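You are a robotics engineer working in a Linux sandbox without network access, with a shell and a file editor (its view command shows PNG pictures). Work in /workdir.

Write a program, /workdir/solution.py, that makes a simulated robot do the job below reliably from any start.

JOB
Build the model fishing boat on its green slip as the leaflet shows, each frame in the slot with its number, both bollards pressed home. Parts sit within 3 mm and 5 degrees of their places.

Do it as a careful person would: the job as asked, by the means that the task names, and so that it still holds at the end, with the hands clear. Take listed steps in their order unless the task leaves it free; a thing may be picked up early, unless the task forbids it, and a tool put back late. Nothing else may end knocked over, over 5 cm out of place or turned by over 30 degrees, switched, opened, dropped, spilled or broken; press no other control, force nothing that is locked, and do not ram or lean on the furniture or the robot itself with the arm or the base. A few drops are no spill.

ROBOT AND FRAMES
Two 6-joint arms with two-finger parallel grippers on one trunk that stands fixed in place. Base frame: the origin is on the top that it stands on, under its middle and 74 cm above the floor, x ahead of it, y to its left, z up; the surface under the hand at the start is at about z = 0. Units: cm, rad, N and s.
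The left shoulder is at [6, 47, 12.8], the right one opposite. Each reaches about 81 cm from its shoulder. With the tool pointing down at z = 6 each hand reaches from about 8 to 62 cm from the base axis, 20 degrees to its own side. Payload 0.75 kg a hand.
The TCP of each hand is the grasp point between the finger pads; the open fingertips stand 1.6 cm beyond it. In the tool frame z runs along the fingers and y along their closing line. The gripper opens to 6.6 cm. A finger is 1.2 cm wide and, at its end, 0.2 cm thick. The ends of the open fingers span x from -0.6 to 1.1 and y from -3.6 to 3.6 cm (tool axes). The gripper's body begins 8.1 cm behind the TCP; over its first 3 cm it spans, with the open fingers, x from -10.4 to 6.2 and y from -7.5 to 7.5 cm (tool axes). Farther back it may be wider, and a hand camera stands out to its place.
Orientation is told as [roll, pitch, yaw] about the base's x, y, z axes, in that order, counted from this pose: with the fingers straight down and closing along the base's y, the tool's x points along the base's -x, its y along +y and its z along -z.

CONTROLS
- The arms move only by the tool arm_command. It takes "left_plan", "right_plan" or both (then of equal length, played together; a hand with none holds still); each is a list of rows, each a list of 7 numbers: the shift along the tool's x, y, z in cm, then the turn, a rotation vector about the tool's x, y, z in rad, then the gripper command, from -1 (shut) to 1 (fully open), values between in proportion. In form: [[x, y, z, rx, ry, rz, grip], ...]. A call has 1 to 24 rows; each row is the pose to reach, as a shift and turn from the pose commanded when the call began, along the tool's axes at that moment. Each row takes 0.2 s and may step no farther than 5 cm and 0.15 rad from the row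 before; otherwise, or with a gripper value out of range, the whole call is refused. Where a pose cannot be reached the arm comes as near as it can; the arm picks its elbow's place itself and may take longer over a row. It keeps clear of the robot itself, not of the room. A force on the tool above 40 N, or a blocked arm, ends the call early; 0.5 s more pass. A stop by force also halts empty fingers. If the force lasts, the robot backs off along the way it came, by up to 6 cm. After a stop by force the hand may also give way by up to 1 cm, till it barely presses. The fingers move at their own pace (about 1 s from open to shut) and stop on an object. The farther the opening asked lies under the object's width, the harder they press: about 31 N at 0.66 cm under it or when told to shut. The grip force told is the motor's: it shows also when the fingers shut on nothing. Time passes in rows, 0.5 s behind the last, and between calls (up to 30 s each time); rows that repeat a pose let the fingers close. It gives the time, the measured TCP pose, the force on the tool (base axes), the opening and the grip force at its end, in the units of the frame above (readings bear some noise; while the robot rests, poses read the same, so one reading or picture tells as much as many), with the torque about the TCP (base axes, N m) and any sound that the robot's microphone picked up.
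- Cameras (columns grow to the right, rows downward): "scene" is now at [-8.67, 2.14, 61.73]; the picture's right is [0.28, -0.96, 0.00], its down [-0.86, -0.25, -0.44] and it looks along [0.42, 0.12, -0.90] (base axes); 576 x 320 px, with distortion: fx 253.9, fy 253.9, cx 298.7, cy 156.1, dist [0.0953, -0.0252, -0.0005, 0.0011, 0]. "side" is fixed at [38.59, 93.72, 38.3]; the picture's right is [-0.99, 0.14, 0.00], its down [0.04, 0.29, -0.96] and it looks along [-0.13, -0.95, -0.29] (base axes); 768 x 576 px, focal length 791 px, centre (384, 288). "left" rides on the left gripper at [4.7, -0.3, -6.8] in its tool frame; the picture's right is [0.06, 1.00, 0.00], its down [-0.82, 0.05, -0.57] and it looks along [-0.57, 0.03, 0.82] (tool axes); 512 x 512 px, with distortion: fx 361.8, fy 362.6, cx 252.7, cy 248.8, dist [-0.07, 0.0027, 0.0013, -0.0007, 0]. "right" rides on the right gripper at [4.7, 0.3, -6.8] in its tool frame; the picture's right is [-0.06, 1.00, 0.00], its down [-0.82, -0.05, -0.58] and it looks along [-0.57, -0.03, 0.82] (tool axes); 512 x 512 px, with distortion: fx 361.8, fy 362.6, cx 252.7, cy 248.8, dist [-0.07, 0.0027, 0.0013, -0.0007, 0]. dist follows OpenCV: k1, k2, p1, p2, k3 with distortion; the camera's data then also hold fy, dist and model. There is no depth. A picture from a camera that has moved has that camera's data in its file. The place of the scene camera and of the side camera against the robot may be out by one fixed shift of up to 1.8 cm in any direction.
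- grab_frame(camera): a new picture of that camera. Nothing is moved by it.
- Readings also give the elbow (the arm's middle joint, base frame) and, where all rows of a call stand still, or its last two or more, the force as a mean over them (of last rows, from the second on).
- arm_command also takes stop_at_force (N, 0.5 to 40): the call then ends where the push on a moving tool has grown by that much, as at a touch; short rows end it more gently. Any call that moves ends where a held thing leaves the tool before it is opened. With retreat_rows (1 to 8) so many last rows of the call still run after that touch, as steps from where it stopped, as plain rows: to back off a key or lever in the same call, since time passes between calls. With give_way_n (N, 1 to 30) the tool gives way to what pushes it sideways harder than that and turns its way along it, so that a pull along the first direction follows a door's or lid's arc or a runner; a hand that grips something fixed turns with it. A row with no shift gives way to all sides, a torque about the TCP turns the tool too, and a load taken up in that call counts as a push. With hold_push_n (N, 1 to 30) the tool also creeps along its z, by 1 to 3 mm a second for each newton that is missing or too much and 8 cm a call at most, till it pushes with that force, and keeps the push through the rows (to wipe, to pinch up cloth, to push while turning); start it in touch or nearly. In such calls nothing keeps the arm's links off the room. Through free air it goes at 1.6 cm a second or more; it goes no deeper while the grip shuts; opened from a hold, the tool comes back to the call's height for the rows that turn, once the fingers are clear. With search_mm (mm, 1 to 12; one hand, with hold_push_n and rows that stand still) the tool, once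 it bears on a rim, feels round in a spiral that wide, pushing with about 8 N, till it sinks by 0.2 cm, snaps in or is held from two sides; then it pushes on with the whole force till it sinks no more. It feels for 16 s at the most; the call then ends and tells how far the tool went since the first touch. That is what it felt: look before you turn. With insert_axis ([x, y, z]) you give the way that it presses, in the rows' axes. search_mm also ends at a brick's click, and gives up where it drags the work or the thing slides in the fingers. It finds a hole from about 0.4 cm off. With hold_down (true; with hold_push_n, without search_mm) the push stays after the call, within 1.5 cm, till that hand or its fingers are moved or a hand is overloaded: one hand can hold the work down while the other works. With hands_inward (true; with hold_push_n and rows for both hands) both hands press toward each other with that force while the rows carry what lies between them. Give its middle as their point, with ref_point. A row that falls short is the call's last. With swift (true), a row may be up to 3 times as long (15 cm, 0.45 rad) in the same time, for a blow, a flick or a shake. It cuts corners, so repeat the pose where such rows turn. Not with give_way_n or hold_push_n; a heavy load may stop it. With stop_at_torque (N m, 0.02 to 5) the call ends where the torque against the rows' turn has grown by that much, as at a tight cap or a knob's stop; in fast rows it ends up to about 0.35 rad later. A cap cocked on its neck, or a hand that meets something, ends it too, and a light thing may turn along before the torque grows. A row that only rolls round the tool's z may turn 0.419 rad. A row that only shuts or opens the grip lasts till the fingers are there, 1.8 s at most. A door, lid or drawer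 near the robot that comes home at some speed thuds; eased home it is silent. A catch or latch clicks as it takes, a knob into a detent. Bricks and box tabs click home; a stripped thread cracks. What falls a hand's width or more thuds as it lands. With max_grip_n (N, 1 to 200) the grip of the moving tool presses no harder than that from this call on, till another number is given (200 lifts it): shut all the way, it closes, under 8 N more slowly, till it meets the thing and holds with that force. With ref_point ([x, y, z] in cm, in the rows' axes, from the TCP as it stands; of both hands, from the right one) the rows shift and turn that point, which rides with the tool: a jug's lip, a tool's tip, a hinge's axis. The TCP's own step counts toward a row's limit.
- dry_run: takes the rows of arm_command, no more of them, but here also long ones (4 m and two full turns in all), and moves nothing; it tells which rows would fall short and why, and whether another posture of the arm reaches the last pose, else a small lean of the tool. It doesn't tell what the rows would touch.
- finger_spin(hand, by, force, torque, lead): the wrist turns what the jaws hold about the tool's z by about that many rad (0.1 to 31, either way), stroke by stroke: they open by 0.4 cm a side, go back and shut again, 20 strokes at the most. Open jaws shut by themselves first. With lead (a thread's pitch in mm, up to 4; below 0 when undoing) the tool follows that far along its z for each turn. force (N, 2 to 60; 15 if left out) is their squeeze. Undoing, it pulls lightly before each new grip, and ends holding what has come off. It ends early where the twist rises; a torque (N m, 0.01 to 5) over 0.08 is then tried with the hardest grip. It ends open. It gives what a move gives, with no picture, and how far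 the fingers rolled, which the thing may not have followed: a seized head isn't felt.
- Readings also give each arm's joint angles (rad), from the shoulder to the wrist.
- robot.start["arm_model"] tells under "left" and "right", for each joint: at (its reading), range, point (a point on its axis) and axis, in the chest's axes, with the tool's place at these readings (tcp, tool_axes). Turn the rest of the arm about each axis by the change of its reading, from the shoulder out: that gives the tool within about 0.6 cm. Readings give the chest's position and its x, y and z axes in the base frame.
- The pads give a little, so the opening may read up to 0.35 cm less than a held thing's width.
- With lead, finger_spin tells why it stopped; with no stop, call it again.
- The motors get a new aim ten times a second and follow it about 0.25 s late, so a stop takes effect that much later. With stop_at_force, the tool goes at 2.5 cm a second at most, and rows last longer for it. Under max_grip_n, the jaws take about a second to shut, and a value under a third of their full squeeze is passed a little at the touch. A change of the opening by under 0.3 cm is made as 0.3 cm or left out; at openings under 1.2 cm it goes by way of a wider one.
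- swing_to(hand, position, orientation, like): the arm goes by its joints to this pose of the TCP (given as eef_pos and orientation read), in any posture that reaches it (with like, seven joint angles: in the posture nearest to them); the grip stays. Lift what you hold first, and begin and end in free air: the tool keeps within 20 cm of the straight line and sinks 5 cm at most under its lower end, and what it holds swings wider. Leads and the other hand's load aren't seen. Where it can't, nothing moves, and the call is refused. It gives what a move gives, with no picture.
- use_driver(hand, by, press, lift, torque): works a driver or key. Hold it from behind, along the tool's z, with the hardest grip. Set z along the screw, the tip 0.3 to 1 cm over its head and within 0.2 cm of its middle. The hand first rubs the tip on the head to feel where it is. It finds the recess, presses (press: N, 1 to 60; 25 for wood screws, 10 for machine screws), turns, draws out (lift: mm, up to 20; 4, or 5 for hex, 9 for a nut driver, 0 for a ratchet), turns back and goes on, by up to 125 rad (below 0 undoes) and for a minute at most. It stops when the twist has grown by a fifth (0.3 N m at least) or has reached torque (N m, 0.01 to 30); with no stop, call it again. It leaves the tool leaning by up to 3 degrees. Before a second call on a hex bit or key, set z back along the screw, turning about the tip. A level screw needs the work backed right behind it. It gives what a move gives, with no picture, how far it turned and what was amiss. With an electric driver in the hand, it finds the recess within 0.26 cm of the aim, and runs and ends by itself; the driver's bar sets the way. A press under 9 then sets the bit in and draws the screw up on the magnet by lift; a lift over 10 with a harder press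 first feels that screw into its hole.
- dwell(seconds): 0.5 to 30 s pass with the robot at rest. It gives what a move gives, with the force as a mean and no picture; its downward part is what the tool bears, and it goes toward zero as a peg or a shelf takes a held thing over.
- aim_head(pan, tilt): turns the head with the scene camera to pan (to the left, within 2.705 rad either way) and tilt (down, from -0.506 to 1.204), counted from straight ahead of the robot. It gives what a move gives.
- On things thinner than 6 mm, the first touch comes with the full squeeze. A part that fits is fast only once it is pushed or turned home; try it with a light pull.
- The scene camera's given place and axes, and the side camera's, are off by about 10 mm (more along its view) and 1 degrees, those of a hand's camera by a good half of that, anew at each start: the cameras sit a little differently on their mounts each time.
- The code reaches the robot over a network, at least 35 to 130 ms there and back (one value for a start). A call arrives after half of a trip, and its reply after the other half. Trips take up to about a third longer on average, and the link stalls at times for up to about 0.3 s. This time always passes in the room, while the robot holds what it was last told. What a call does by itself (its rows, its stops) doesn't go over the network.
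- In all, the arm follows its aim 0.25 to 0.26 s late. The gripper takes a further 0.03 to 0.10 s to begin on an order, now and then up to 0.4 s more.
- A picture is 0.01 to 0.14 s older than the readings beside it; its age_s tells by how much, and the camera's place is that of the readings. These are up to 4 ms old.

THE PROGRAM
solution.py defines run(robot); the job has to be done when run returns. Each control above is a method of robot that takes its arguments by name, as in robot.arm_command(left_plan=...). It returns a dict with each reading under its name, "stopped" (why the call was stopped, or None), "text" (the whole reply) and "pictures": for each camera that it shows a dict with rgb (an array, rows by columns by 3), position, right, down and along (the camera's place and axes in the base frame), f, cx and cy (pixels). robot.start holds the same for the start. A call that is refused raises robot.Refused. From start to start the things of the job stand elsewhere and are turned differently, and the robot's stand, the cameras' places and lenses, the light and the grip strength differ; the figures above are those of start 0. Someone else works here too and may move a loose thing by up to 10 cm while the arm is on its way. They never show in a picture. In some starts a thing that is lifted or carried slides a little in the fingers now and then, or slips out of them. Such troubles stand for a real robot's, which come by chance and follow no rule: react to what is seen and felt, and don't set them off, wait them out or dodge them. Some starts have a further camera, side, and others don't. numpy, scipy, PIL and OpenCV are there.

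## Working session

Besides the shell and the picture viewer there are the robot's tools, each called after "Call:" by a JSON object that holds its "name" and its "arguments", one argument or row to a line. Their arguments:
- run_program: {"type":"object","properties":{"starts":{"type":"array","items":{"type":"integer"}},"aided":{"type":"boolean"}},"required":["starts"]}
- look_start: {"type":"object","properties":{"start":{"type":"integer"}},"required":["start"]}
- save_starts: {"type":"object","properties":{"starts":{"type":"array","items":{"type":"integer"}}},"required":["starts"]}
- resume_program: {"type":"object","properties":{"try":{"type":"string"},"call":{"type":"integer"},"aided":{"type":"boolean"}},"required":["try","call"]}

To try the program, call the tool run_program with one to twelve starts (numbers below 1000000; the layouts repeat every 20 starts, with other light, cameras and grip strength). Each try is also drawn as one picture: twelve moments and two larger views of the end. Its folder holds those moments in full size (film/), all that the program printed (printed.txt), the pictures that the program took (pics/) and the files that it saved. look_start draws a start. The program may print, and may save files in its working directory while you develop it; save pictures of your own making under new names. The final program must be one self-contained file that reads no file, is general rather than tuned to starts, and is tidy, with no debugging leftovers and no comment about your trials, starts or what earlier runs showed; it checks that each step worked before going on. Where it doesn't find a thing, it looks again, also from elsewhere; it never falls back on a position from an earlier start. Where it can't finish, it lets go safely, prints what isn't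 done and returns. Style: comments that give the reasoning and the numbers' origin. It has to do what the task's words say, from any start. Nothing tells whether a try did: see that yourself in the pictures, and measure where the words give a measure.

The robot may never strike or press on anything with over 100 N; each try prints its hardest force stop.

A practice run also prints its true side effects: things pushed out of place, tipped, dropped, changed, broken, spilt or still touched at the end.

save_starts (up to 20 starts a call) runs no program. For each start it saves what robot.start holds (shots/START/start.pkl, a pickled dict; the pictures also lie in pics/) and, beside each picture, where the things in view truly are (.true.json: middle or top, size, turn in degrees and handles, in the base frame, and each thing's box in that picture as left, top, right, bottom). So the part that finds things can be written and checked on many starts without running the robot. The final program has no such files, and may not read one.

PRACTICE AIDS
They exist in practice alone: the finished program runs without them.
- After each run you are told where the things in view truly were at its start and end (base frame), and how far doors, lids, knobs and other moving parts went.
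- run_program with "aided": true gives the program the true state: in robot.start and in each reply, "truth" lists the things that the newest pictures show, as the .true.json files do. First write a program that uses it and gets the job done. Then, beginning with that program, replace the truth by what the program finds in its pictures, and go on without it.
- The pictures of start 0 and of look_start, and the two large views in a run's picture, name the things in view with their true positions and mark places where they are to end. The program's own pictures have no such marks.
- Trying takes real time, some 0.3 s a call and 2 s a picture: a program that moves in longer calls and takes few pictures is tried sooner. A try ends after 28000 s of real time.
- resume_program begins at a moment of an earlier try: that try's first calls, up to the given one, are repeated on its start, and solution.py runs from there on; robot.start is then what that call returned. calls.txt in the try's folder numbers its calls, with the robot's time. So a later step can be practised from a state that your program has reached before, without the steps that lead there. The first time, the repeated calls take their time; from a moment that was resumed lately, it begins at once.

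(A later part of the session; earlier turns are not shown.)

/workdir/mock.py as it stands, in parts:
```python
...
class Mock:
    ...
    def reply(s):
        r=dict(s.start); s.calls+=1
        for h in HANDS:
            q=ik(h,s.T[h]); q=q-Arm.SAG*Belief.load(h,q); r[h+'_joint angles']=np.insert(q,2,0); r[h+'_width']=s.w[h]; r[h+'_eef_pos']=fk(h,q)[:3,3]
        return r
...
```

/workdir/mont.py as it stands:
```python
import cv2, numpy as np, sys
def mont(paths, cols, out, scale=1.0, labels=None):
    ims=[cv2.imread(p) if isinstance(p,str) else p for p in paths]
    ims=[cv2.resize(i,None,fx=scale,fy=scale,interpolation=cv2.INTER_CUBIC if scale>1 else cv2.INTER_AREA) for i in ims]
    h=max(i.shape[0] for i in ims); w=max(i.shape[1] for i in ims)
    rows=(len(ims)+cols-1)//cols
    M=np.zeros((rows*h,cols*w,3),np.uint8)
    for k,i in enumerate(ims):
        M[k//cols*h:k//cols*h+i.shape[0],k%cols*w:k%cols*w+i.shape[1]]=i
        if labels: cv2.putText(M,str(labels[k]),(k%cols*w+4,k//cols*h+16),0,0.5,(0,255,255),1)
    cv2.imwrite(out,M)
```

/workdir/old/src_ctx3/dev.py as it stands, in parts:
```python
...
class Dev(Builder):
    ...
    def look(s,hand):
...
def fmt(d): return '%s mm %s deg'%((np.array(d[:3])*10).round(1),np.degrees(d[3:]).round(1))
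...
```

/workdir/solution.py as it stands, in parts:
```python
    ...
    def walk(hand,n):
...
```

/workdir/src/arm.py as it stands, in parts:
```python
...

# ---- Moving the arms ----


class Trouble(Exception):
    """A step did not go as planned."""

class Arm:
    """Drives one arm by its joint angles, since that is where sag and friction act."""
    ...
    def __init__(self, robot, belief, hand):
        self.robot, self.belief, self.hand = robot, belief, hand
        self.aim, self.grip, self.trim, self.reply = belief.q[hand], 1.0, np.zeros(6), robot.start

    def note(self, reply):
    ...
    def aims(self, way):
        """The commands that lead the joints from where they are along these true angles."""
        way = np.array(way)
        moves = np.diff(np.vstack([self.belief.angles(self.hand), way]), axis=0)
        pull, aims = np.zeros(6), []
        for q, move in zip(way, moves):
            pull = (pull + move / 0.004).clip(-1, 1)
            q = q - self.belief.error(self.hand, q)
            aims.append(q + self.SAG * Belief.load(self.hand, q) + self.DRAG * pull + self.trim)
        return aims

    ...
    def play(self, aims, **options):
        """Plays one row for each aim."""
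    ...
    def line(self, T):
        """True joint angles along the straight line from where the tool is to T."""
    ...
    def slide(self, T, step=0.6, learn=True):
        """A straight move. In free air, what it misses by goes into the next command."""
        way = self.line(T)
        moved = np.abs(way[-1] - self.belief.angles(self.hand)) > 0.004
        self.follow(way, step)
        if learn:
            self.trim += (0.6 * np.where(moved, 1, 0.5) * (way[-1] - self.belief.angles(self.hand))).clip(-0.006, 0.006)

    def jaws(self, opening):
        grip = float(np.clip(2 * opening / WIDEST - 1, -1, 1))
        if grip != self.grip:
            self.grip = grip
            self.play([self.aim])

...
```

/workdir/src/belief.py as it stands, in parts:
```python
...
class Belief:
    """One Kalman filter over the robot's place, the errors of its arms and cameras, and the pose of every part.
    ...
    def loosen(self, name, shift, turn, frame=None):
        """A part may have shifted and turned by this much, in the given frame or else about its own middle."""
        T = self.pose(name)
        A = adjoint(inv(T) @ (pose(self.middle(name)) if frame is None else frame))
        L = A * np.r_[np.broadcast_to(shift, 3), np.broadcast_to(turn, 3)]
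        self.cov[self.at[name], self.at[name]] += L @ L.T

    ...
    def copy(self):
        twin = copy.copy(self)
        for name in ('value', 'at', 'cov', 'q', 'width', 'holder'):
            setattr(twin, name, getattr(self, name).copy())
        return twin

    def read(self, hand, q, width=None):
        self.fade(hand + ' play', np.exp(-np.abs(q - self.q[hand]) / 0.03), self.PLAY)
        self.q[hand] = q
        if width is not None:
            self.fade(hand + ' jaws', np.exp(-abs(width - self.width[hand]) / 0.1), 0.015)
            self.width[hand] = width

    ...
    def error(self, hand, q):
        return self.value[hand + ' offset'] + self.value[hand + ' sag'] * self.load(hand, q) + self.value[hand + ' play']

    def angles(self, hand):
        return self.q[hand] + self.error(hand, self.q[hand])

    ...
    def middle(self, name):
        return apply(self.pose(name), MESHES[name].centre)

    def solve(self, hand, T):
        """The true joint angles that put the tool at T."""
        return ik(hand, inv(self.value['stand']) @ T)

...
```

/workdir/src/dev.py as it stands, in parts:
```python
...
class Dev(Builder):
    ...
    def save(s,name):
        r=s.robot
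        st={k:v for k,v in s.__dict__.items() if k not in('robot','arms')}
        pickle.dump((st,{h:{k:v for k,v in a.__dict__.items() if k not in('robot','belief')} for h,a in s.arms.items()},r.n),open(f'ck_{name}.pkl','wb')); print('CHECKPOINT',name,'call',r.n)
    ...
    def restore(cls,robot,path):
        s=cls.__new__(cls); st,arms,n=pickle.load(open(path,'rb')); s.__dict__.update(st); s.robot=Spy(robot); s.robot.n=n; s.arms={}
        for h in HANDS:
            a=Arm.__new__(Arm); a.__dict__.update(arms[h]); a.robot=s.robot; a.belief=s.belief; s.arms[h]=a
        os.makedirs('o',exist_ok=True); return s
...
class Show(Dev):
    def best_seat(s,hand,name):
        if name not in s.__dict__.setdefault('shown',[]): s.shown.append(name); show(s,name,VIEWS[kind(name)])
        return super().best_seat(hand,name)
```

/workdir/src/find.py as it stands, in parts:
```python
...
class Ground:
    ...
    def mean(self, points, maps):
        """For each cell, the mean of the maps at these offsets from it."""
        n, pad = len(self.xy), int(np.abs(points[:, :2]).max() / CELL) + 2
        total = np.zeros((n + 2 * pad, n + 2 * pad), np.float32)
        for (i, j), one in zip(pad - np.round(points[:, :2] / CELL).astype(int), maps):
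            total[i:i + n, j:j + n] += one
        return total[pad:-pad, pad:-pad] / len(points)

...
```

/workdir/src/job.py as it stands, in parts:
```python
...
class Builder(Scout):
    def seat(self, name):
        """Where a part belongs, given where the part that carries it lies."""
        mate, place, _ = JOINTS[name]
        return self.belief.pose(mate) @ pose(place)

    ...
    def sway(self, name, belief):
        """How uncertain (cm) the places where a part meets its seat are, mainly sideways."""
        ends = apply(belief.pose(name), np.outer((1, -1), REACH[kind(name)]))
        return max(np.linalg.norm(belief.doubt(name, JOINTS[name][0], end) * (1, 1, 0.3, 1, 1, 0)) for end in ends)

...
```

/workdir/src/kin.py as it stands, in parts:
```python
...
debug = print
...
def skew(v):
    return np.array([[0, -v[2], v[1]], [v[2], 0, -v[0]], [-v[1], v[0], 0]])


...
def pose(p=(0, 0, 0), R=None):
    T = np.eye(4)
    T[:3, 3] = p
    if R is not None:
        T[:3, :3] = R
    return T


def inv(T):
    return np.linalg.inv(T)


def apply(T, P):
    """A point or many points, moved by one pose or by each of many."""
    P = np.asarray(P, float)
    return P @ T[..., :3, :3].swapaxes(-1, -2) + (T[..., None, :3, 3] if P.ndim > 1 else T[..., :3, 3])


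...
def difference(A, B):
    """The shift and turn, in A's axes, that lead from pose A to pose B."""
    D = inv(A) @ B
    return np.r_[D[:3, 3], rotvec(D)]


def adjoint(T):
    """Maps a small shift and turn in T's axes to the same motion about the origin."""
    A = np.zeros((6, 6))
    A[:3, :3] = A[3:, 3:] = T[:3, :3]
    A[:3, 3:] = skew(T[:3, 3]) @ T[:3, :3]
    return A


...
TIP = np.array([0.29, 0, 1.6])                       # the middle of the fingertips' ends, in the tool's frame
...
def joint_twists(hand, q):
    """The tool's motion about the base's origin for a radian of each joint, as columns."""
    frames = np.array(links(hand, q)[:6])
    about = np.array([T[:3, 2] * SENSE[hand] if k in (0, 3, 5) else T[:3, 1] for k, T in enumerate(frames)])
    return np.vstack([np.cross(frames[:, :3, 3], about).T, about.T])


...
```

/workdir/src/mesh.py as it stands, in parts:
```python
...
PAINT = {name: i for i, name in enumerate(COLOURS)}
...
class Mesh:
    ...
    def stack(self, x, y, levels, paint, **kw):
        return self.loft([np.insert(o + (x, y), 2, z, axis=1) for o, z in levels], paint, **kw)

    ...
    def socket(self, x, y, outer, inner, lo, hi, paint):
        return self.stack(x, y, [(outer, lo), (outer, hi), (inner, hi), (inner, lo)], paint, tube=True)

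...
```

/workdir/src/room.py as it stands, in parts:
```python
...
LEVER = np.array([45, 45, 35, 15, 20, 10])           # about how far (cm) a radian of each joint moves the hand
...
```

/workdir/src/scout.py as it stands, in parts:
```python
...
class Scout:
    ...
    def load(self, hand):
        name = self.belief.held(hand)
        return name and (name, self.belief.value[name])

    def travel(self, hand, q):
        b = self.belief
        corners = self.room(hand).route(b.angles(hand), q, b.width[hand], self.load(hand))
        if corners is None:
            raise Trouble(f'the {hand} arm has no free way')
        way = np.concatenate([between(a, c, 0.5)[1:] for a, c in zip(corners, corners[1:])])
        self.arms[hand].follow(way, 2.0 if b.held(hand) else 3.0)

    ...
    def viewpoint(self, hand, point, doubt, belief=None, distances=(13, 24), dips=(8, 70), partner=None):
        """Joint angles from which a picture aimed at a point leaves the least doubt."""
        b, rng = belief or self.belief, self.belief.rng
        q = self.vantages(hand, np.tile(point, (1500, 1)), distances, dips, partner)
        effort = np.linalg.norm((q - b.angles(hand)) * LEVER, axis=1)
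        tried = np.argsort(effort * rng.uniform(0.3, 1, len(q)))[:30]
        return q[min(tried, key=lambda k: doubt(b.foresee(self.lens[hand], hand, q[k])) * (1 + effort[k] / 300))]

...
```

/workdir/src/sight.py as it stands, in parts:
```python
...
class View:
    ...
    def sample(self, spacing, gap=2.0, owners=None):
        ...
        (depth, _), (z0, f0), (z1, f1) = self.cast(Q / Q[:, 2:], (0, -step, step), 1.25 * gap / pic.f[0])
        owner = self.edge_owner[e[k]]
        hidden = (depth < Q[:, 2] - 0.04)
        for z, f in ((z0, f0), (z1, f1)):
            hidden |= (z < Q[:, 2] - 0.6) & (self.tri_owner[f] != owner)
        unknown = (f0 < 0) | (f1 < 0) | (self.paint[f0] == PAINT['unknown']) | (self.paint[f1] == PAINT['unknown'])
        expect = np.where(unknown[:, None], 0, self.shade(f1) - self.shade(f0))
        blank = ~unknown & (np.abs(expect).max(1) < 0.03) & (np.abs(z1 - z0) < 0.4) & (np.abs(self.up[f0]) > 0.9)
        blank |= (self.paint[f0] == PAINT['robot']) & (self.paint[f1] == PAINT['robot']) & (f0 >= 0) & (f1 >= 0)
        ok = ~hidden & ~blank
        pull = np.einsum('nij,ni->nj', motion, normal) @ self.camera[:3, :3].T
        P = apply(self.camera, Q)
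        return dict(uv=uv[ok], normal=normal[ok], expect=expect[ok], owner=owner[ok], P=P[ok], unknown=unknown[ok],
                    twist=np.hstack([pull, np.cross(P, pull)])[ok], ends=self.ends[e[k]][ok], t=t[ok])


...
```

Call:
{"name": "resume_program", "arguments": {
  "try": "020_start5",
  "call": 705
}}

```text
start 5: the program ran to its end; ended at 1789 s after 263 calls; force stops 0; side effects: mb bollard0 is still touched; picture: runs/021_start5/film.png
truly, at the start (base frame, cm): boat keel middle [46.3, -0.1, 5.4], turned -90.0 degrees; red dot frame middle [25.7, 33.5, 3.5], turned 0.0 degrees; orange dot frame middle [41.3, 33.5, 3.5], turned 0.0 degrees; yellow dot frame middle [30.9, 33.5, 3.5], turned 0.0 degrees; green dot frame middle [46.5, 33.5, 3.5], turned 0.0 degrees; blue dot frame middle [36.1, 33.5, 3.5], turned 0.0 degrees; purple dot frame middle [20.5, 33.5, 3.5], turned 0.0 degrees; deck stringer middle [35.5, 20.8, 2.2], turned 0.0 degrees; deck stringer middle [35.5, 24.4, 2.2], turned 0.0 degrees; boat deck middle [36.7, 0.0, 2.7], turned -90.0 degrees; white wheelhouse middle [45.0, -22.7, 3.0], turned -99.0 degrees; wheelhouse roof middle [48.4, -39.5, 1.5], turned 132.0 degrees; hatch cover middle [34.5, -27.7, 1.8], turned 140.0 degrees; boat funnel middle [28.4, -37.5, 3.8], turned -1.0 degrees; tall mast middle [25.0, -22.5, 7.2], turned -90.0 degrees; short mast middle [25.0, -27.5, 5.4], turned -90.0 degrees
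truly, at the end (base frame, cm): boat keel middle [23.0, -0.1, 7.6], turned -90.0 degrees; red dot frame middle [23.0, 10.9, 8.1], turned -90.0 degrees; orange dot frame middle [23.0, 6.6, 8.1], turned -90.0 degrees; yellow dot frame middle [23.0, 2.2, 8.1], turned -89.0 degrees; green dot frame middle [23.0, -2.2, 8.1], turned -90.0 degrees; blue dot frame middle [23.0, -6.6, 8.1], turned -89.0 degrees; purple dot frame middle [23.0, -11.0, 8.1], turned 90.0 degrees; boat deck middle [23.0, -0.1, 11.6], turned -90.0 degrees; white wheelhouse middle [23.0, 5.3, 13.2], turned -90.0 degrees; wheelhouse roof middle [23.0, 5.3, 15.2], turned -90.0 degrees; hatch cover middle [23.0, -4.7, 12.3], turned 90.0 degrees; boat funnel middle [23.0, 0.1, 14.0], turned -61.0 degrees; tall mast middle [25.0, -22.5, 7.2], turned -90.0 degrees; short mast middle [25.0, -27.5, 5.4], turned -90.0 degrees; black bollard middle [22.2, -12.8, 19.1], turned -146.0 degrees; black bollard middle [19.2, -27.9, 1.5], turned -72.0 degrees
```

```bash
cd /workdir && cat > w2.py <<'E'
import sys,pickle,cv2,numpy as np
sys.path.insert(0,'src')
from kin import *
from mont import mont
np.set_printoptions(linewidth=200,suppress=True)
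ims=[]
for h,seq in pickle.load(open('runs/021_start5/walk.pkl','rb')):
    A=np.array([s[0] for s in seq]); Q=np.array([s[1] for s in seq]); print(h,A.mean(0).round(2),(A-Q).mean(0).round(4))
    A=A-A.mean(0); Q=Q-Q.mean(0)
    for j in range(6):
        im=np.full((400,400,3),255,np.uint8); P=lambda a,b:(int(200+a*5500),int(200-b*5500))
        cv2.line(im,P(-.05,-.05),P(.05,.05),(200,200,200))
        for k in range(len(seq)-1):
            cv2.line(im,P(A[k,j],Q[k,j]),P(A[k+1,j],Q[k+1,j]),(255,0,0) if A[k+1,j]>A[k,j] else (0,0,255))
        ims.append(im)
    print(np.array([s[4] for s in seq[:4]]),np.array([s[6] for s in seq[:4]]))
mont(ims,3,'v/a.png')
E
python w2.py
```

```text
right [ 1.6   0.02  2.   -1.14  1.36 -1.08] [ 0.0004 -0.013  -0.0091 -0.0056  0.0013  0.0029]
[[ 1.597  0.045  0.     2.018 -1.131  1.375 -1.065]
 [ 1.597  0.047  0.     2.018 -1.131  1.381 -1.059]
 [ 1.597  0.052  0.     2.014 -1.126  1.381 -1.058]
 [ 1.595  0.054  0.     2.007 -1.126  1.382 -1.059]] [[-0.096  1.089  3.028]
 [-0.103  1.091  3.016]
 [-0.098  1.087  3.016]
 [-0.106  1.088  3.009]]
left [ 1.15  0.08  1.47 -0.02  1.53 -0.45] [-0.     -0.018  -0.0055  0.0004 -0.0031 -0.0008]
[[ 1.141  0.096  0.     1.487 -0.023  1.529 -0.457]
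 [ 1.147  0.101  0.     1.487 -0.016  1.52  -0.457]
 [ 1.152  0.101  0.     1.487 -0.019  1.517 -0.461]
 [ 1.152  0.101  0.     1.487 -0.021  1.517 -0.461]] [[ 0.034 -0.017 -1.599]
 [ 0.03  -0.024 -1.602]
 [ 0.033 -0.026 -1.613]
 [ 0.035 -0.026 -1.614]]
```

View /workdir/v/a.png

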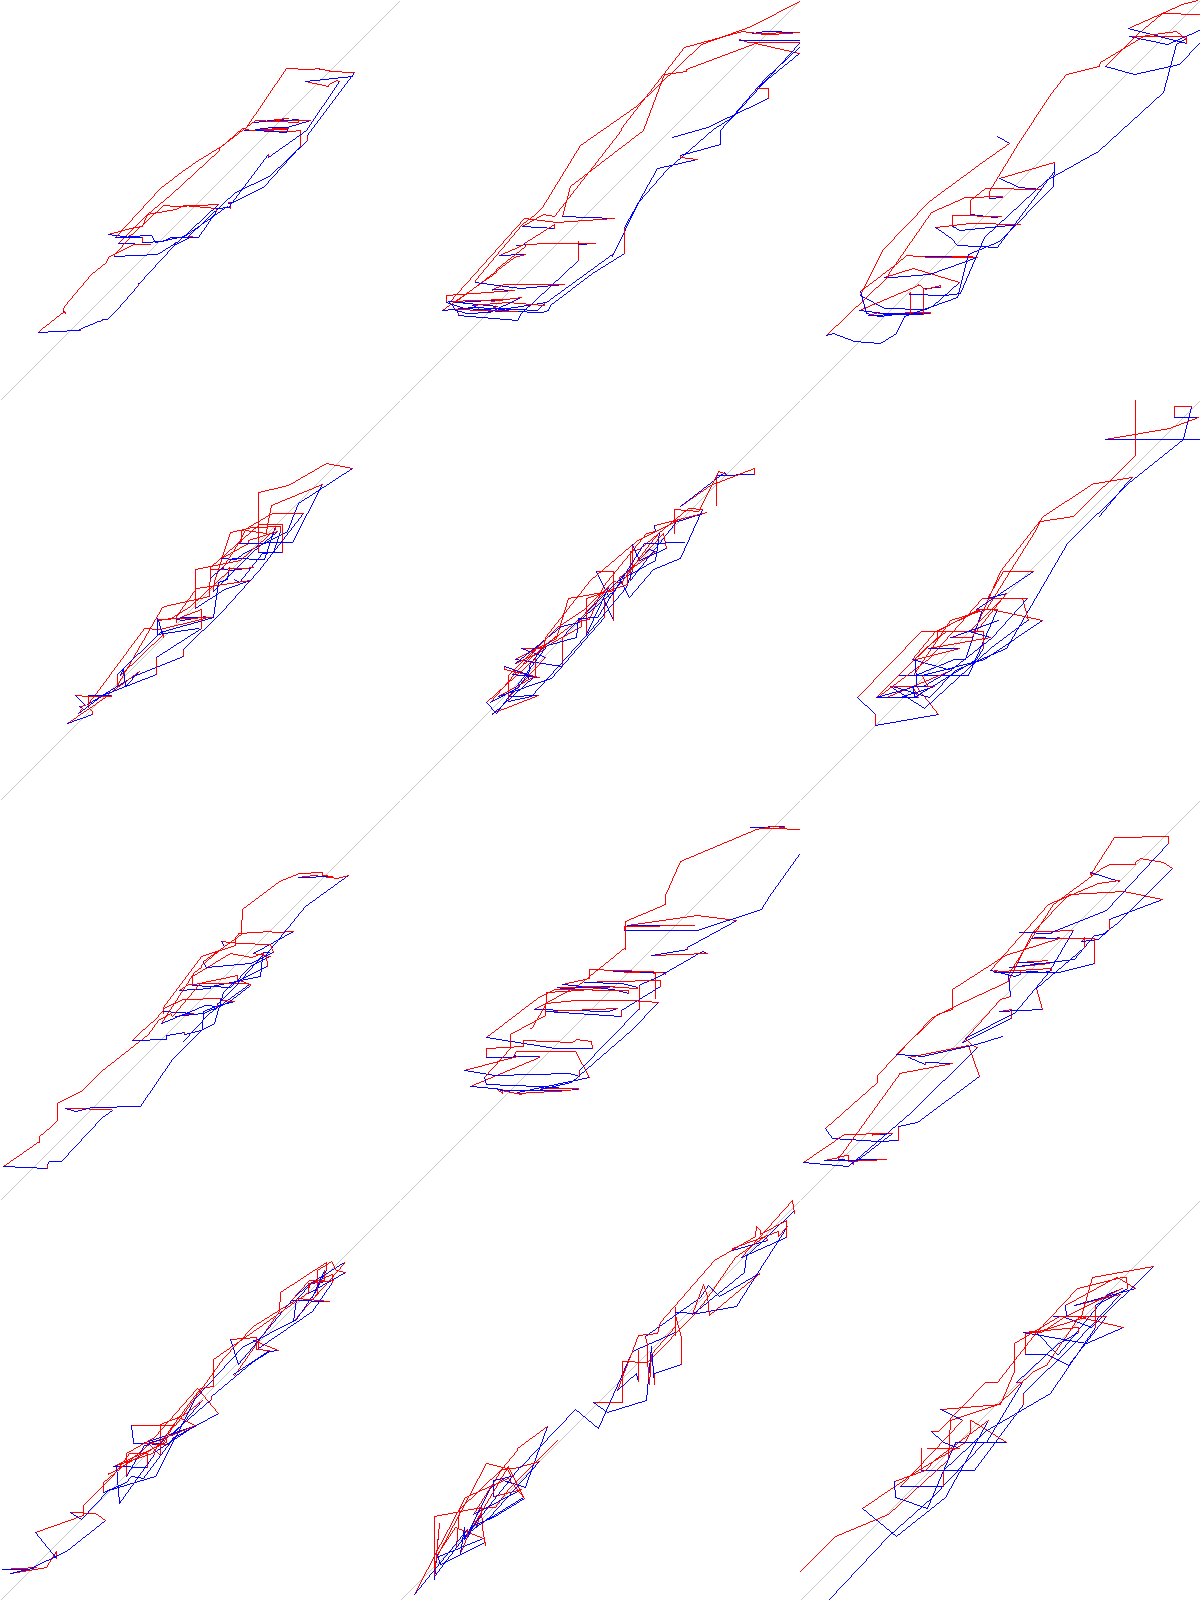

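```bash
cd /workdir && cat > w3.py <<'E'
import sys,pickle,cv2,numpy as np
sys.path.insert(0,'src')
from kin import *
np.set_printoptions(linewidth=200,suppress=True)
for h,seq in pickle.load(open('runs/021_start5/walk.pkl','rb')):
    A=np.array([s[0] for s in seq])*1e3; Q=np.array([s[1] for s in seq])*1e3; rows=np.array([s[2] for s in seq]); t=np.array([s[3] for s in seq])
    dA=np.diff(A,axis=0); dQ=np.diff(Q,axis=0)
    for k in range(10,48): print(k,rows[k+1],'%.1f'%(t[k+1]-t[k]),' '.join('%5.1f>%5.1f (%5.1f)|'%(dA[k,j],dQ[k,j],(A-Q)[k+1,j]-(A-Q)[:,j].mean()) for j in range(6)))
    print()
E
python w3.py | head -40
```

```text
10 1 0.9  -0.3> -0.7 ( -4.8)| -13.3>-10.2 ( -7.9)|  -5.4> -1.6 ( -7.1)|   7.2>  7.0 (  1.1)|  -4.4>  0.4 ( -2.9)|   0.0> -2.0 (  0.2)|
11 1 0.8   0.0> -0.1 ( -4.7)|  -1.5> -5.5 ( -3.9)|   1.4> -0.1 ( -5.5)|   4.5>  3.9 (  1.6)|   0.0> -4.4 (  1.5)|  11.3>  2.0 (  9.6)|
12 1 1.0   0.4> -0.3 ( -4.0)|   9.5> -0.3 (  5.9)|   6.9>  0.6 (  0.7)|  -5.2> -1.7 ( -1.9)|  -0.1>  3.9 ( -2.5)|  -4.0>  5.0 (  0.6)|
13 1 0.8   0.0> -0.2 ( -3.8)|   0.0> -0.1 (  6.0)|   0.0>  0.0 (  0.7)|   0.0> -0.0 ( -1.9)|   0.0> -1.9 ( -0.6)|   0.0>  0.0 (  0.6)|
14 1 0.7  -0.1>  0.3 ( -4.2)| -10.6> -0.6 ( -4.0)|   8.8>  3.0 (  6.5)|   0.0> -0.5 ( -1.4)|   5.9>  1.8 (  3.5)|   0.0>  0.0 (  0.6)|
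15 1 0.8  -4.2> -3.3 ( -5.2)|  -5.7>  0.6 (-10.3)|  -3.9>  0.0 (  2.5)|  -4.9> -2.8 ( -3.5)|  -9.6> -2.5 ( -3.6)|  -4.3>  0.0 ( -3.8)|
16 1 0.8  -0.7> -0.5 ( -5.4)| -13.7>-15.3 ( -8.6)|  -0.0>  0.1 (  2.4)|   2.7> -0.1 ( -0.7)|   0.2> -1.1 ( -2.3)|   6.7> -2.0 (  4.9)|
17 3 1.2   7.1>  0.2 (  1.4)|   1.5> -1.5 ( -5.7)|  -6.5>  0.1 ( -4.3)|   1.2>  1.2 ( -0.6)|  -1.6> -0.3 ( -3.6)|   4.8>  5.0 (  4.7)|
18 3 1.2   0.0>  0.0 (  1.4)|   0.2> -0.4 ( -5.1)|   9.5>  0.0 (  5.2)|   0.2>  0.0 ( -0.4)|  -7.8> -9.7 ( -1.7)|   9.2>  4.0 (  9.9)|
19 3 1.2   0.6>  0.1 (  1.9)|   0.0> -0.4 ( -4.7)|  -7.4> -0.2 ( -2.1)|   7.9>  3.9 (  3.6)|  -2.6> -5.9 (  1.6)|  11.1> 19.0 (  2.1)|
20 1 0.8   0.0> -0.0 (  2.0)|  10.7> -1.0 (  7.0)|  -4.5>  0.3 ( -6.9)|   1.9>  5.2 (  0.2)|  -2.0> -0.4 (  0.0)|  11.2> 11.0 (  2.2)|
21 1 0.8  -0.1>  0.3 (  1.6)|   0.6>  1.3 (  6.4)|  -1.6> -1.3 ( -7.1)|   9.9>  6.3 (  3.8)|   6.6>  5.7 (  0.9)|  10.0>  8.0 (  4.2)|
22 1 0.8   3.4>  1.4 (  3.6)|  10.5>  9.7 (  7.1)|  -6.8> -5.3 ( -8.6)|  -4.7>  0.8 ( -1.8)|  -8.3> -1.5 ( -6.0)|   1.5>  6.0 ( -0.3)|
23 3 1.2   0.9>  0.2 (  4.3)|   0.0>  3.5 (  3.6)|   1.1> -4.0 ( -3.5)|  -7.0> -4.0 ( -4.8)|  -2.2> -7.3 ( -0.8)|  -3.2>  0.0 ( -3.5)|
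24 1 0.8   0.0>  0.3 (  4.0)|   0.0> -0.7 (  4.3)|   2.2> -0.5 ( -0.8)|  -5.4> -1.2 ( -9.0)|  -7.5> -3.9 ( -4.5)|   0.0> -2.0 ( -1.5)|
25 3 1.2   0.9> -0.0 (  4.9)|   3.1>  0.3 (  7.0)|   0.0>  0.0 ( -0.9)|   0.0>-11.0 (  2.0)|   8.5> -1.2 (  5.2)|   1.6>  0.0 (  0.0)|
26 3 1.2   1.5>  1.6 (  4.8)|  -9.6> -0.1 ( -2.4)|   3.2>  0.3 (  2.1)|   0.4>  0.0 (  2.4)|   0.0>  5.2 ( -0.0)|   2.8>  0.0 (  2.8)|
27 1 0.8   4.0>  4.5 (  4.3)|  -4.8> -0.3 ( -6.9)|   6.2>  0.2 (  8.0)|   4.0>  0.0 (  6.4)|   3.2>  3.4 ( -0.3)|   0.0>  0.0 (  2.8)|
28 3 1.2   0.0>  0.4 (  4.0)|   0.0> -0.1 ( -6.8)|   0.0>  0.1 (  7.9)|   0.0>  5.1 (  1.3)|   0.0>  0.1 ( -0.3)|   0.0>  0.0 (  2.8)|
29 3 1.2   0.3>  0.0 (  4.2)|   0.6> -0.1 ( -6.0)|  -9.5> -0.1 ( -1.5)|  -4.3> -0.0 ( -2.9)|   0.0>  0.0 ( -0.4)|  -5.2> -2.0 ( -0.4)|
30 1 0.8   4.1>  4.4 (  3.9)|  -3.8> -1.7 ( -8.2)|   0.0>  0.2 ( -1.7)|  -8.9> -7.8 ( -4.1)|   0.0> -0.1 ( -0.2)| -11.7> -2.0 (-10.1)|
31 1 0.8   2.3>  2.6 (  3.6)|   4.0>  0.2 ( -4.3)|  -1.8> -0.6 ( -3.0)|  -0.1> -5.4 (  1.2)|  -7.1> -5.4 ( -2.0)|  11.2>  0.0 (  1.2)|
32 1 0.8   0.1>  0.5 (  3.2)|   0.7>  0.1 ( -3.7)|   5.2>  0.1 (  2.0)|  -8.2> -1.8 ( -5.2)|  -3.4> -0.0 ( -5.3)|   0.0>  0.0 (  1.2)|
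33 3 1.2   0.0> -0.4 (  3.6)|  -1.9> -0.5 ( -5.1)|   4.8>  0.1 (  6.8)|  -0.5> -0.1 ( -5.6)|   4.2> -1.6 (  0.5)|   8.8>  0.0 ( 10.0)|
34 1 0.8   3.1>  1.5 (  5.2)| -10.6> -8.1 ( -7.6)|   0.0>  4.7 (  2.1)|  -8.1>-14.3 (  0.6)|  -6.4> -7.0 (  1.1)|  -1.5> 11.0 ( -2.5)|
35 3 1.2  -0.7> -0.0 (  4.6)|   0.0> -0.1 ( -7.5)|   3.2>  0.1 (  5.1)|   0.0>  0.1 (  0.5)|   5.2>  0.1 (  6.2)|  -6.7> -2.0 ( -7.2)|
36 1 0.8   6.4>  6.0 (  4.9)|   8.9>  0.5 (  0.8)|   0.0>  0.3 (  4.8)|   0.0>  0.4 (  0.1)|  -8.2> -3.3 (  1.2)|   4.0>  0.0 ( -3.1)|
37 3 1.2   2.0>  2.0 (  5.0)| -10.4> -0.4 ( -9.2)|  -2.7> -0.7 (  2.8)|   0.0>  1.6 ( -1.5)|   0.0> -0.1 (  1.4)|   2.5>  0.0 ( -0.7)|
38 3 1.2   6.2>  3.0 (  8.2)|   8.9> -1.1 (  0.8)|  -1.3>  1.0 (  0.4)|   7.8>  7.6 ( -1.3)|   7.5>  7.0 (  1.9)|  -2.9>  0.0 ( -3.5)|
39 1 0.8   6.9>  6.5 (  8.7)|  -1.7> -0.5 ( -0.4)|   0.0> -0.2 (  0.6)|   9.6>  2.8 (  5.6)|  -6.4> -3.7 ( -0.8)| -10.0> -2.0 (-11.6)|
40 3 1.2   0.0>  0.9 (  7.8)|   0.0> -0.4 (  0.0)| -10.7> -4.6 ( -5.5)|   0.8>  6.3 (  0.1)|   9.7>  3.3 (  5.5)|   0.0>-10.0 ( -1.6)|
41 1 0.8   8.5> 11.5 (  4.9)|  10.5>  1.6 (  8.9)|   4.4> -0.6 ( -0.5)|   1.8>  0.6 (  1.3)|   9.6> 11.0 (  4.1)|   0.0>  0.0 ( -1.6)|
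42 3 1.2  -4.5>  0.2 (  0.1)|  12.0>  8.8 ( 12.1)|   4.9>  0.0 (  4.4)|   0.4>  2.1 ( -0.5)|   0.0>  3.5 (  0.6)| -11.3>-11.0 ( -1.8)|
43 1 0.8   0.0>  0.2 ( -0.0)|   0.0> -0.2 ( 12.3)|   0.0>  1.0 (  3.4)|   0.0> -0.5 ( -0.0)|   0.0> -0.4 (  1.0)|   0.0>  0.0 ( -1.8)|
44 3 1.2  -1.8>  0.2 ( -2.0)|   0.0> -0.2 ( 12.5)|   0.0>  2.7 (  0.6)|   4.3>  0.4 (  3.8)|   1.7> -3.5 (  6.2)|   0.0>  0.0 ( -1.8)|
45 3 1.1   0.0>  0.3 ( -2.2)|   4.8>  9.8 (  7.5)|  -0.2> -0.4 (  0.8)|  -1.6> -0.1 (  2.3)|   0.0>  8.3 ( -2.1)|   0.0>  0.0 ( -1.8)|
46 1 0.9  -1.9> -0.3 ( -3.8)|   5.2>  6.1 (  6.7)|   6.5> -0.0 (  7.4)|  -6.1> -0.1 ( -3.6)|   0.0>  0.6 ( -2.7)|  -6.1> -1.0 ( -6.9)|
47 1 0.8  -4.2>  0.2 ( -8.3)|   8.5>  7.2 (  7.9)|   2.7>  0.3 (  9.8)|   0.0> -1.8 ( -1.9)|  -3.1> -0.0 ( -5.8)|  -1.0> -2.0 ( -5.9)|

10 1 0.8   0.9>  0.3 (  0.4)|   0.0> -0.8 ( -6.4)|  -4.3>  0.7 ( -0.3)|   1.7>  0.1 (  5.2)|   1.3>  3.5 (  0.1)|  -3.3>  2.0 ( -0.9)|
```

```bash
cd /workdir && cp -r src old/src_ctx5 && python - <<'E'
p='src/arm.py'; s=open(p).read()
s=s.replace("""        self.aim, self.grip, self.trim, self.reply = belief.q[hand], 1.0, np.zeros(6), robot.start
""","""        self.aim, self.grip, self.reply = belief.q[hand], 1.0, robot.start
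        self.trim, self.pull = np.zeros(6), np.zeros(6)
""")
s=s.replace("""        pull, aims = np.zeros(6), []
        for q, move in zip(way, moves):
            pull = (pull + move / 0.004).clip(-1, 1)
            q = q - self.belief.error(self.hand, q)
            aims.append(q + self.SAG * Belief.load(self.hand, q) + self.DRAG * pull + self.trim)
""","""        self.pull, aims = np.zeros(6), []
        for q, move in zip(way, moves):
            self.pull = (self.pull + move / 0.004).clip(-1, 1)
            q = q - self.belief.error(self.hand, q)
            aims.append(q + self.SAG * Belief.load(self.hand, q) + self.DRAG * self.pull + self.trim)
""")
s=s.replace("""    def jaws(self, opening):""","""    def inch(self, step):
        \"\"\"Turns some joints a little. The others are eased to the middle of their dead bands, where they stick.\"\"\"
        pull, self.pull = self.pull, np.sign(step)
        aim = self.aim + self.DRAG * (self.pull - pull)
        count = int(np.linalg.norm(step * LEVER) / 0.25) + 1
        self.play([aim + step * (k + 1) / count for k in range(count)])

    def levers(self, point):
        \"\"\"How a point that rides with the tool moves for a radian of each joint.\"\"\"
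        twists = adjoint(self.belief.value['stand']) @ joint_twists(self.hand, self.belief.angles(self.hand))
        return twists[:3] - skew(point) @ twists[3:]

    def align(self, points, goals, near):
        \"\"\"Brings points of the tool's frame to within near of their goals sideways, and 4 times that in height.

        A joint sticks and slips, and lands about 2 mrad off; so each try turns only the joints that are worth it.\"\"\"
        weights = np.array([1, 1, 0.25])
        for k in range(15):
            P = apply(self.belief.tool(self.hand), points)
            miss = (goals - P) * weights
            if np.linalg.norm(miss, axis=1).max() < near:
                break
            J = np.concatenate([self.levers(p) * weights[:, None] for p in P] + [2 * np.eye(6)]) * SOME_JOINTS[:, None]
            wanted = np.r_[miss.ravel(), np.zeros(6)]
            steps = np.linalg.pinv(J) @ wanted * SOME_JOINTS
            left = np.einsum('nij,nj->ni', J, steps) - wanted
            step = steps[((left ** 2).sum(1) + (0.002 ** 2 * J ** 2).sum((1, 2))).argmin()]
            debug('        inch', ((goals - P) * 10).round(1).tolist(), (step * 1000).round(1))
            self.inch(step)

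    def lower(self, point, depth):
        \"\"\"Lowers a point by the shoulder alone. That is about as high as the deck, so the point goes straight down.\"\"\"
        self.inch(np.eye(6)[1] * depth / -self.levers(point)[2, 1])

    def jaws(self, opening):""")
s=s.replace("""# ---- Moving the arms ----

""","""# ---- Moving the arms ----

SOME_JOINTS = np.arange(1, 64)[:, None] >> np.arange(6) & 1          # every choice of one or more joints

""")
open(p,'w').write(s)
p='src/sight.py'; s=open(p).read()
s=s.replace("""        blank |= (self.paint[f0] == PAINT['robot']) & (self.paint[f1] == PAINT['robot']) & (f0 >= 0) & (f1 >= 0)
""","""        # Between two dark things, gloss decides which looks lighter.
        dark = np.r_[np.isin(self.paint, (PAINT['robot'], PAINT['black'])), False]
        blank |= dark[f0] & dark[f1]
""")
open(p,'w').write(s)
p='src/mesh.py'; s=open(p).read()
s=s.replace("""        return self.stack(x, y, [(outer, lo), (outer, hi), (inner, hi), (inner, lo)], paint, tube=True)""","""        inside = 'black' if np.ptp(inner[:, 0]) < 1 and len(inner) > 4 else paint          # a narrow bore is dark
        return self.stack(x, y, [(outer, lo), (outer, hi), (inner, hi), (inner, lo)], [paint, paint, inside, paint], tube=True)""")
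open(p,'w').write(s)
p='src/dev.py'; s=open(p).read()
s=s.replace("a=Arm.__new__(Arm); a.__dict__","a=Arm.__new__(Arm); a.pull=np.zeros(6); a.__dict__")
open(p,'w').write(s)
E
cat > solution.py <<'E'
import sys; sys.path.insert(0,'/workdir/src')
from dev import *
def run(robot):
  try:
    s=Dev.restore(robot,'/workdir/runs/020_start5/ck_above.pkl'); b=s.belief; s.k=0; name=s.tag='bollard 1'; hand='right'; eye='left'; arm=s.arms[hand]; rng=np.random.default_rng(0)
    turn=s.best_seat(hand,name)
    tool=lambda h: s.seat(name)@turn@pose((0,0,h))@inv(b.value[name])
    def off(h): print('   at',h,'off',fmt(difference(s.seat(name),b.pose(name)@inv(turn))),'grip',fmt(difference(G0,inv(b.value[name]))),arm.reply[hand+'_contact_force'])
    G0=inv(b.value[name]); tip=lambda: apply(b.value[name],np.zeros((1,3))); goal=lambda h,d=(0,0): apply(s.seat(name),np.array([[*d,h]]))
    way=b.solve(hand,np.array([tool(2.3),tool(0),tool(0)@BACK]))
    later=b.copy(); later.loosen(name,.05,.01)
    s.travel(eye,s.viewpoint(eye,apply(b.pose(name),(0,0,-.8)),lambda seen:s.sway(name,seen),later,(11,18),(5,30),partner=way)); s.look(eye)
    for k in range(8):
        d=rng.normal(0,.1,2); arm.slide(tool(2.6),.3,False); arm.slide(pose((*d,0))@tool(1.8),.3); arm.align(tip(),goal(1.8,d),.04); off(('aligned',(d*10).round(1))); s.look(eye); off('seen')
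        arm.lower(b.middle(name),.7); off('lowered')
    arm.slide(tool(2),.3,False); arm.slide(tool(1.05),.3)
    for k in range(3):
        arm.align(tip(),goal(1.0),.04); s.look(eye); s.look(hand); off('aligned')
        if np.linalg.norm((apply(b.pose(name),(0,0,0))-goal(0))[0,:2])<.05: break
    s.save('rim')
    for k in range(8):
        arm.lower(b.middle(name),.2); b.loosen(name,.02,.01,b.tool(hand)@pose(TIP)); s.look(eye); off(k)
        if k==4: s.save('half')
  finally: print(' '*3200)
E
```

```text
(no output)
```

Call:
{"name": "resume_program", "arguments": {
  "try": "020_start5",
  "call": 705
}}

```text
start 5: the program ran to its end; ended at 1650 s after 98 calls; force stops 0; side effects: mb bollard0 is still touched; picture: runs/022_start5/film.png
truly, at the start (base frame, cm): boat keel middle [46.3, -0.1, 5.4], turned -90.0 degrees; red dot frame middle [25.7, 33.5, 3.5], turned 0.0 degrees; orange dot frame middle [41.3, 33.5, 3.5], turned 0.0 degrees; yellow dot frame middle [30.9, 33.5, 3.5], turned 0.0 degrees; green dot frame middle [46.5, 33.5, 3.5], turned 0.0 degrees; blue dot frame middle [36.1, 33.5, 3.5], turned 0.0 degrees; purple dot frame middle [20.5, 33.5, 3.5], turned 0.0 degrees; deck stringer middle [35.5, 20.8, 2.2], turned 0.0 degrees; deck stringer middle [35.5, 24.4, 2.2], turned 0.0 degrees; boat deck middle [36.7, 0.0, 2.7], turned -90.0 degrees; white wheelhouse middle [45.0, -22.7, 3.0], turned -99.0 degrees; wheelhouse roof middle [48.4, -39.5, 1.5], turned 132.0 degrees; hatch cover middle [34.5, -27.7, 1.8], turned 140.0 degrees; boat funnel middle [28.4, -37.5, 3.8], turned -1.0 degrees; tall mast middle [25.0, -22.5, 7.2], turned -90.0 degrees; short mast middle [25.0, -27.5, 5.4], turned -90.0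 degrees
truly, at the end (base frame, cm): boat keel middle [23.1, -0.2, 7.6], turned -90.0 degrees; red dot frame middle [23.1, 10.9, 8.1], turned -90.0 degrees; orange dot frame middle [23.1, 6.5, 8.1], turned -90.0 degrees; yellow dot frame middle [23.1, 2.1, 8.1], turned -89.0 degrees; green dot frame middle [23.1, -2.2, 8.1], turned -90.0 degrees; blue dot frame middle [23.1, -6.6, 8.1], turned -89.0 degrees; purple dot frame middle [23.1, -11.0, 8.1], turned 90.0 degrees; boat deck middle [23.1, -0.1, 11.6], turned -90.0 degrees; white wheelhouse middle [23.1, 5.3, 13.2], turned -90.0 degrees; wheelhouse roof middle [23.1, 5.2, 15.2], turned -90.0 degrees; hatch cover middle [23.1, -4.7, 12.3], turned 90.0 degrees; boat funnel middle [23.2, 0.1, 14.0], turned -61.0 degrees; tall mast middle [25.0, -22.5, 7.2], turned -90.0 degrees; short mast middle [25.0, -27.5, 5.4], turned -90.0 degrees; black bollard middle [23.1, -13.0, 12.4], turned -148.0 degrees; building slip middle [23.0, 0.0, 2.8], turned -90.0 degrees
```

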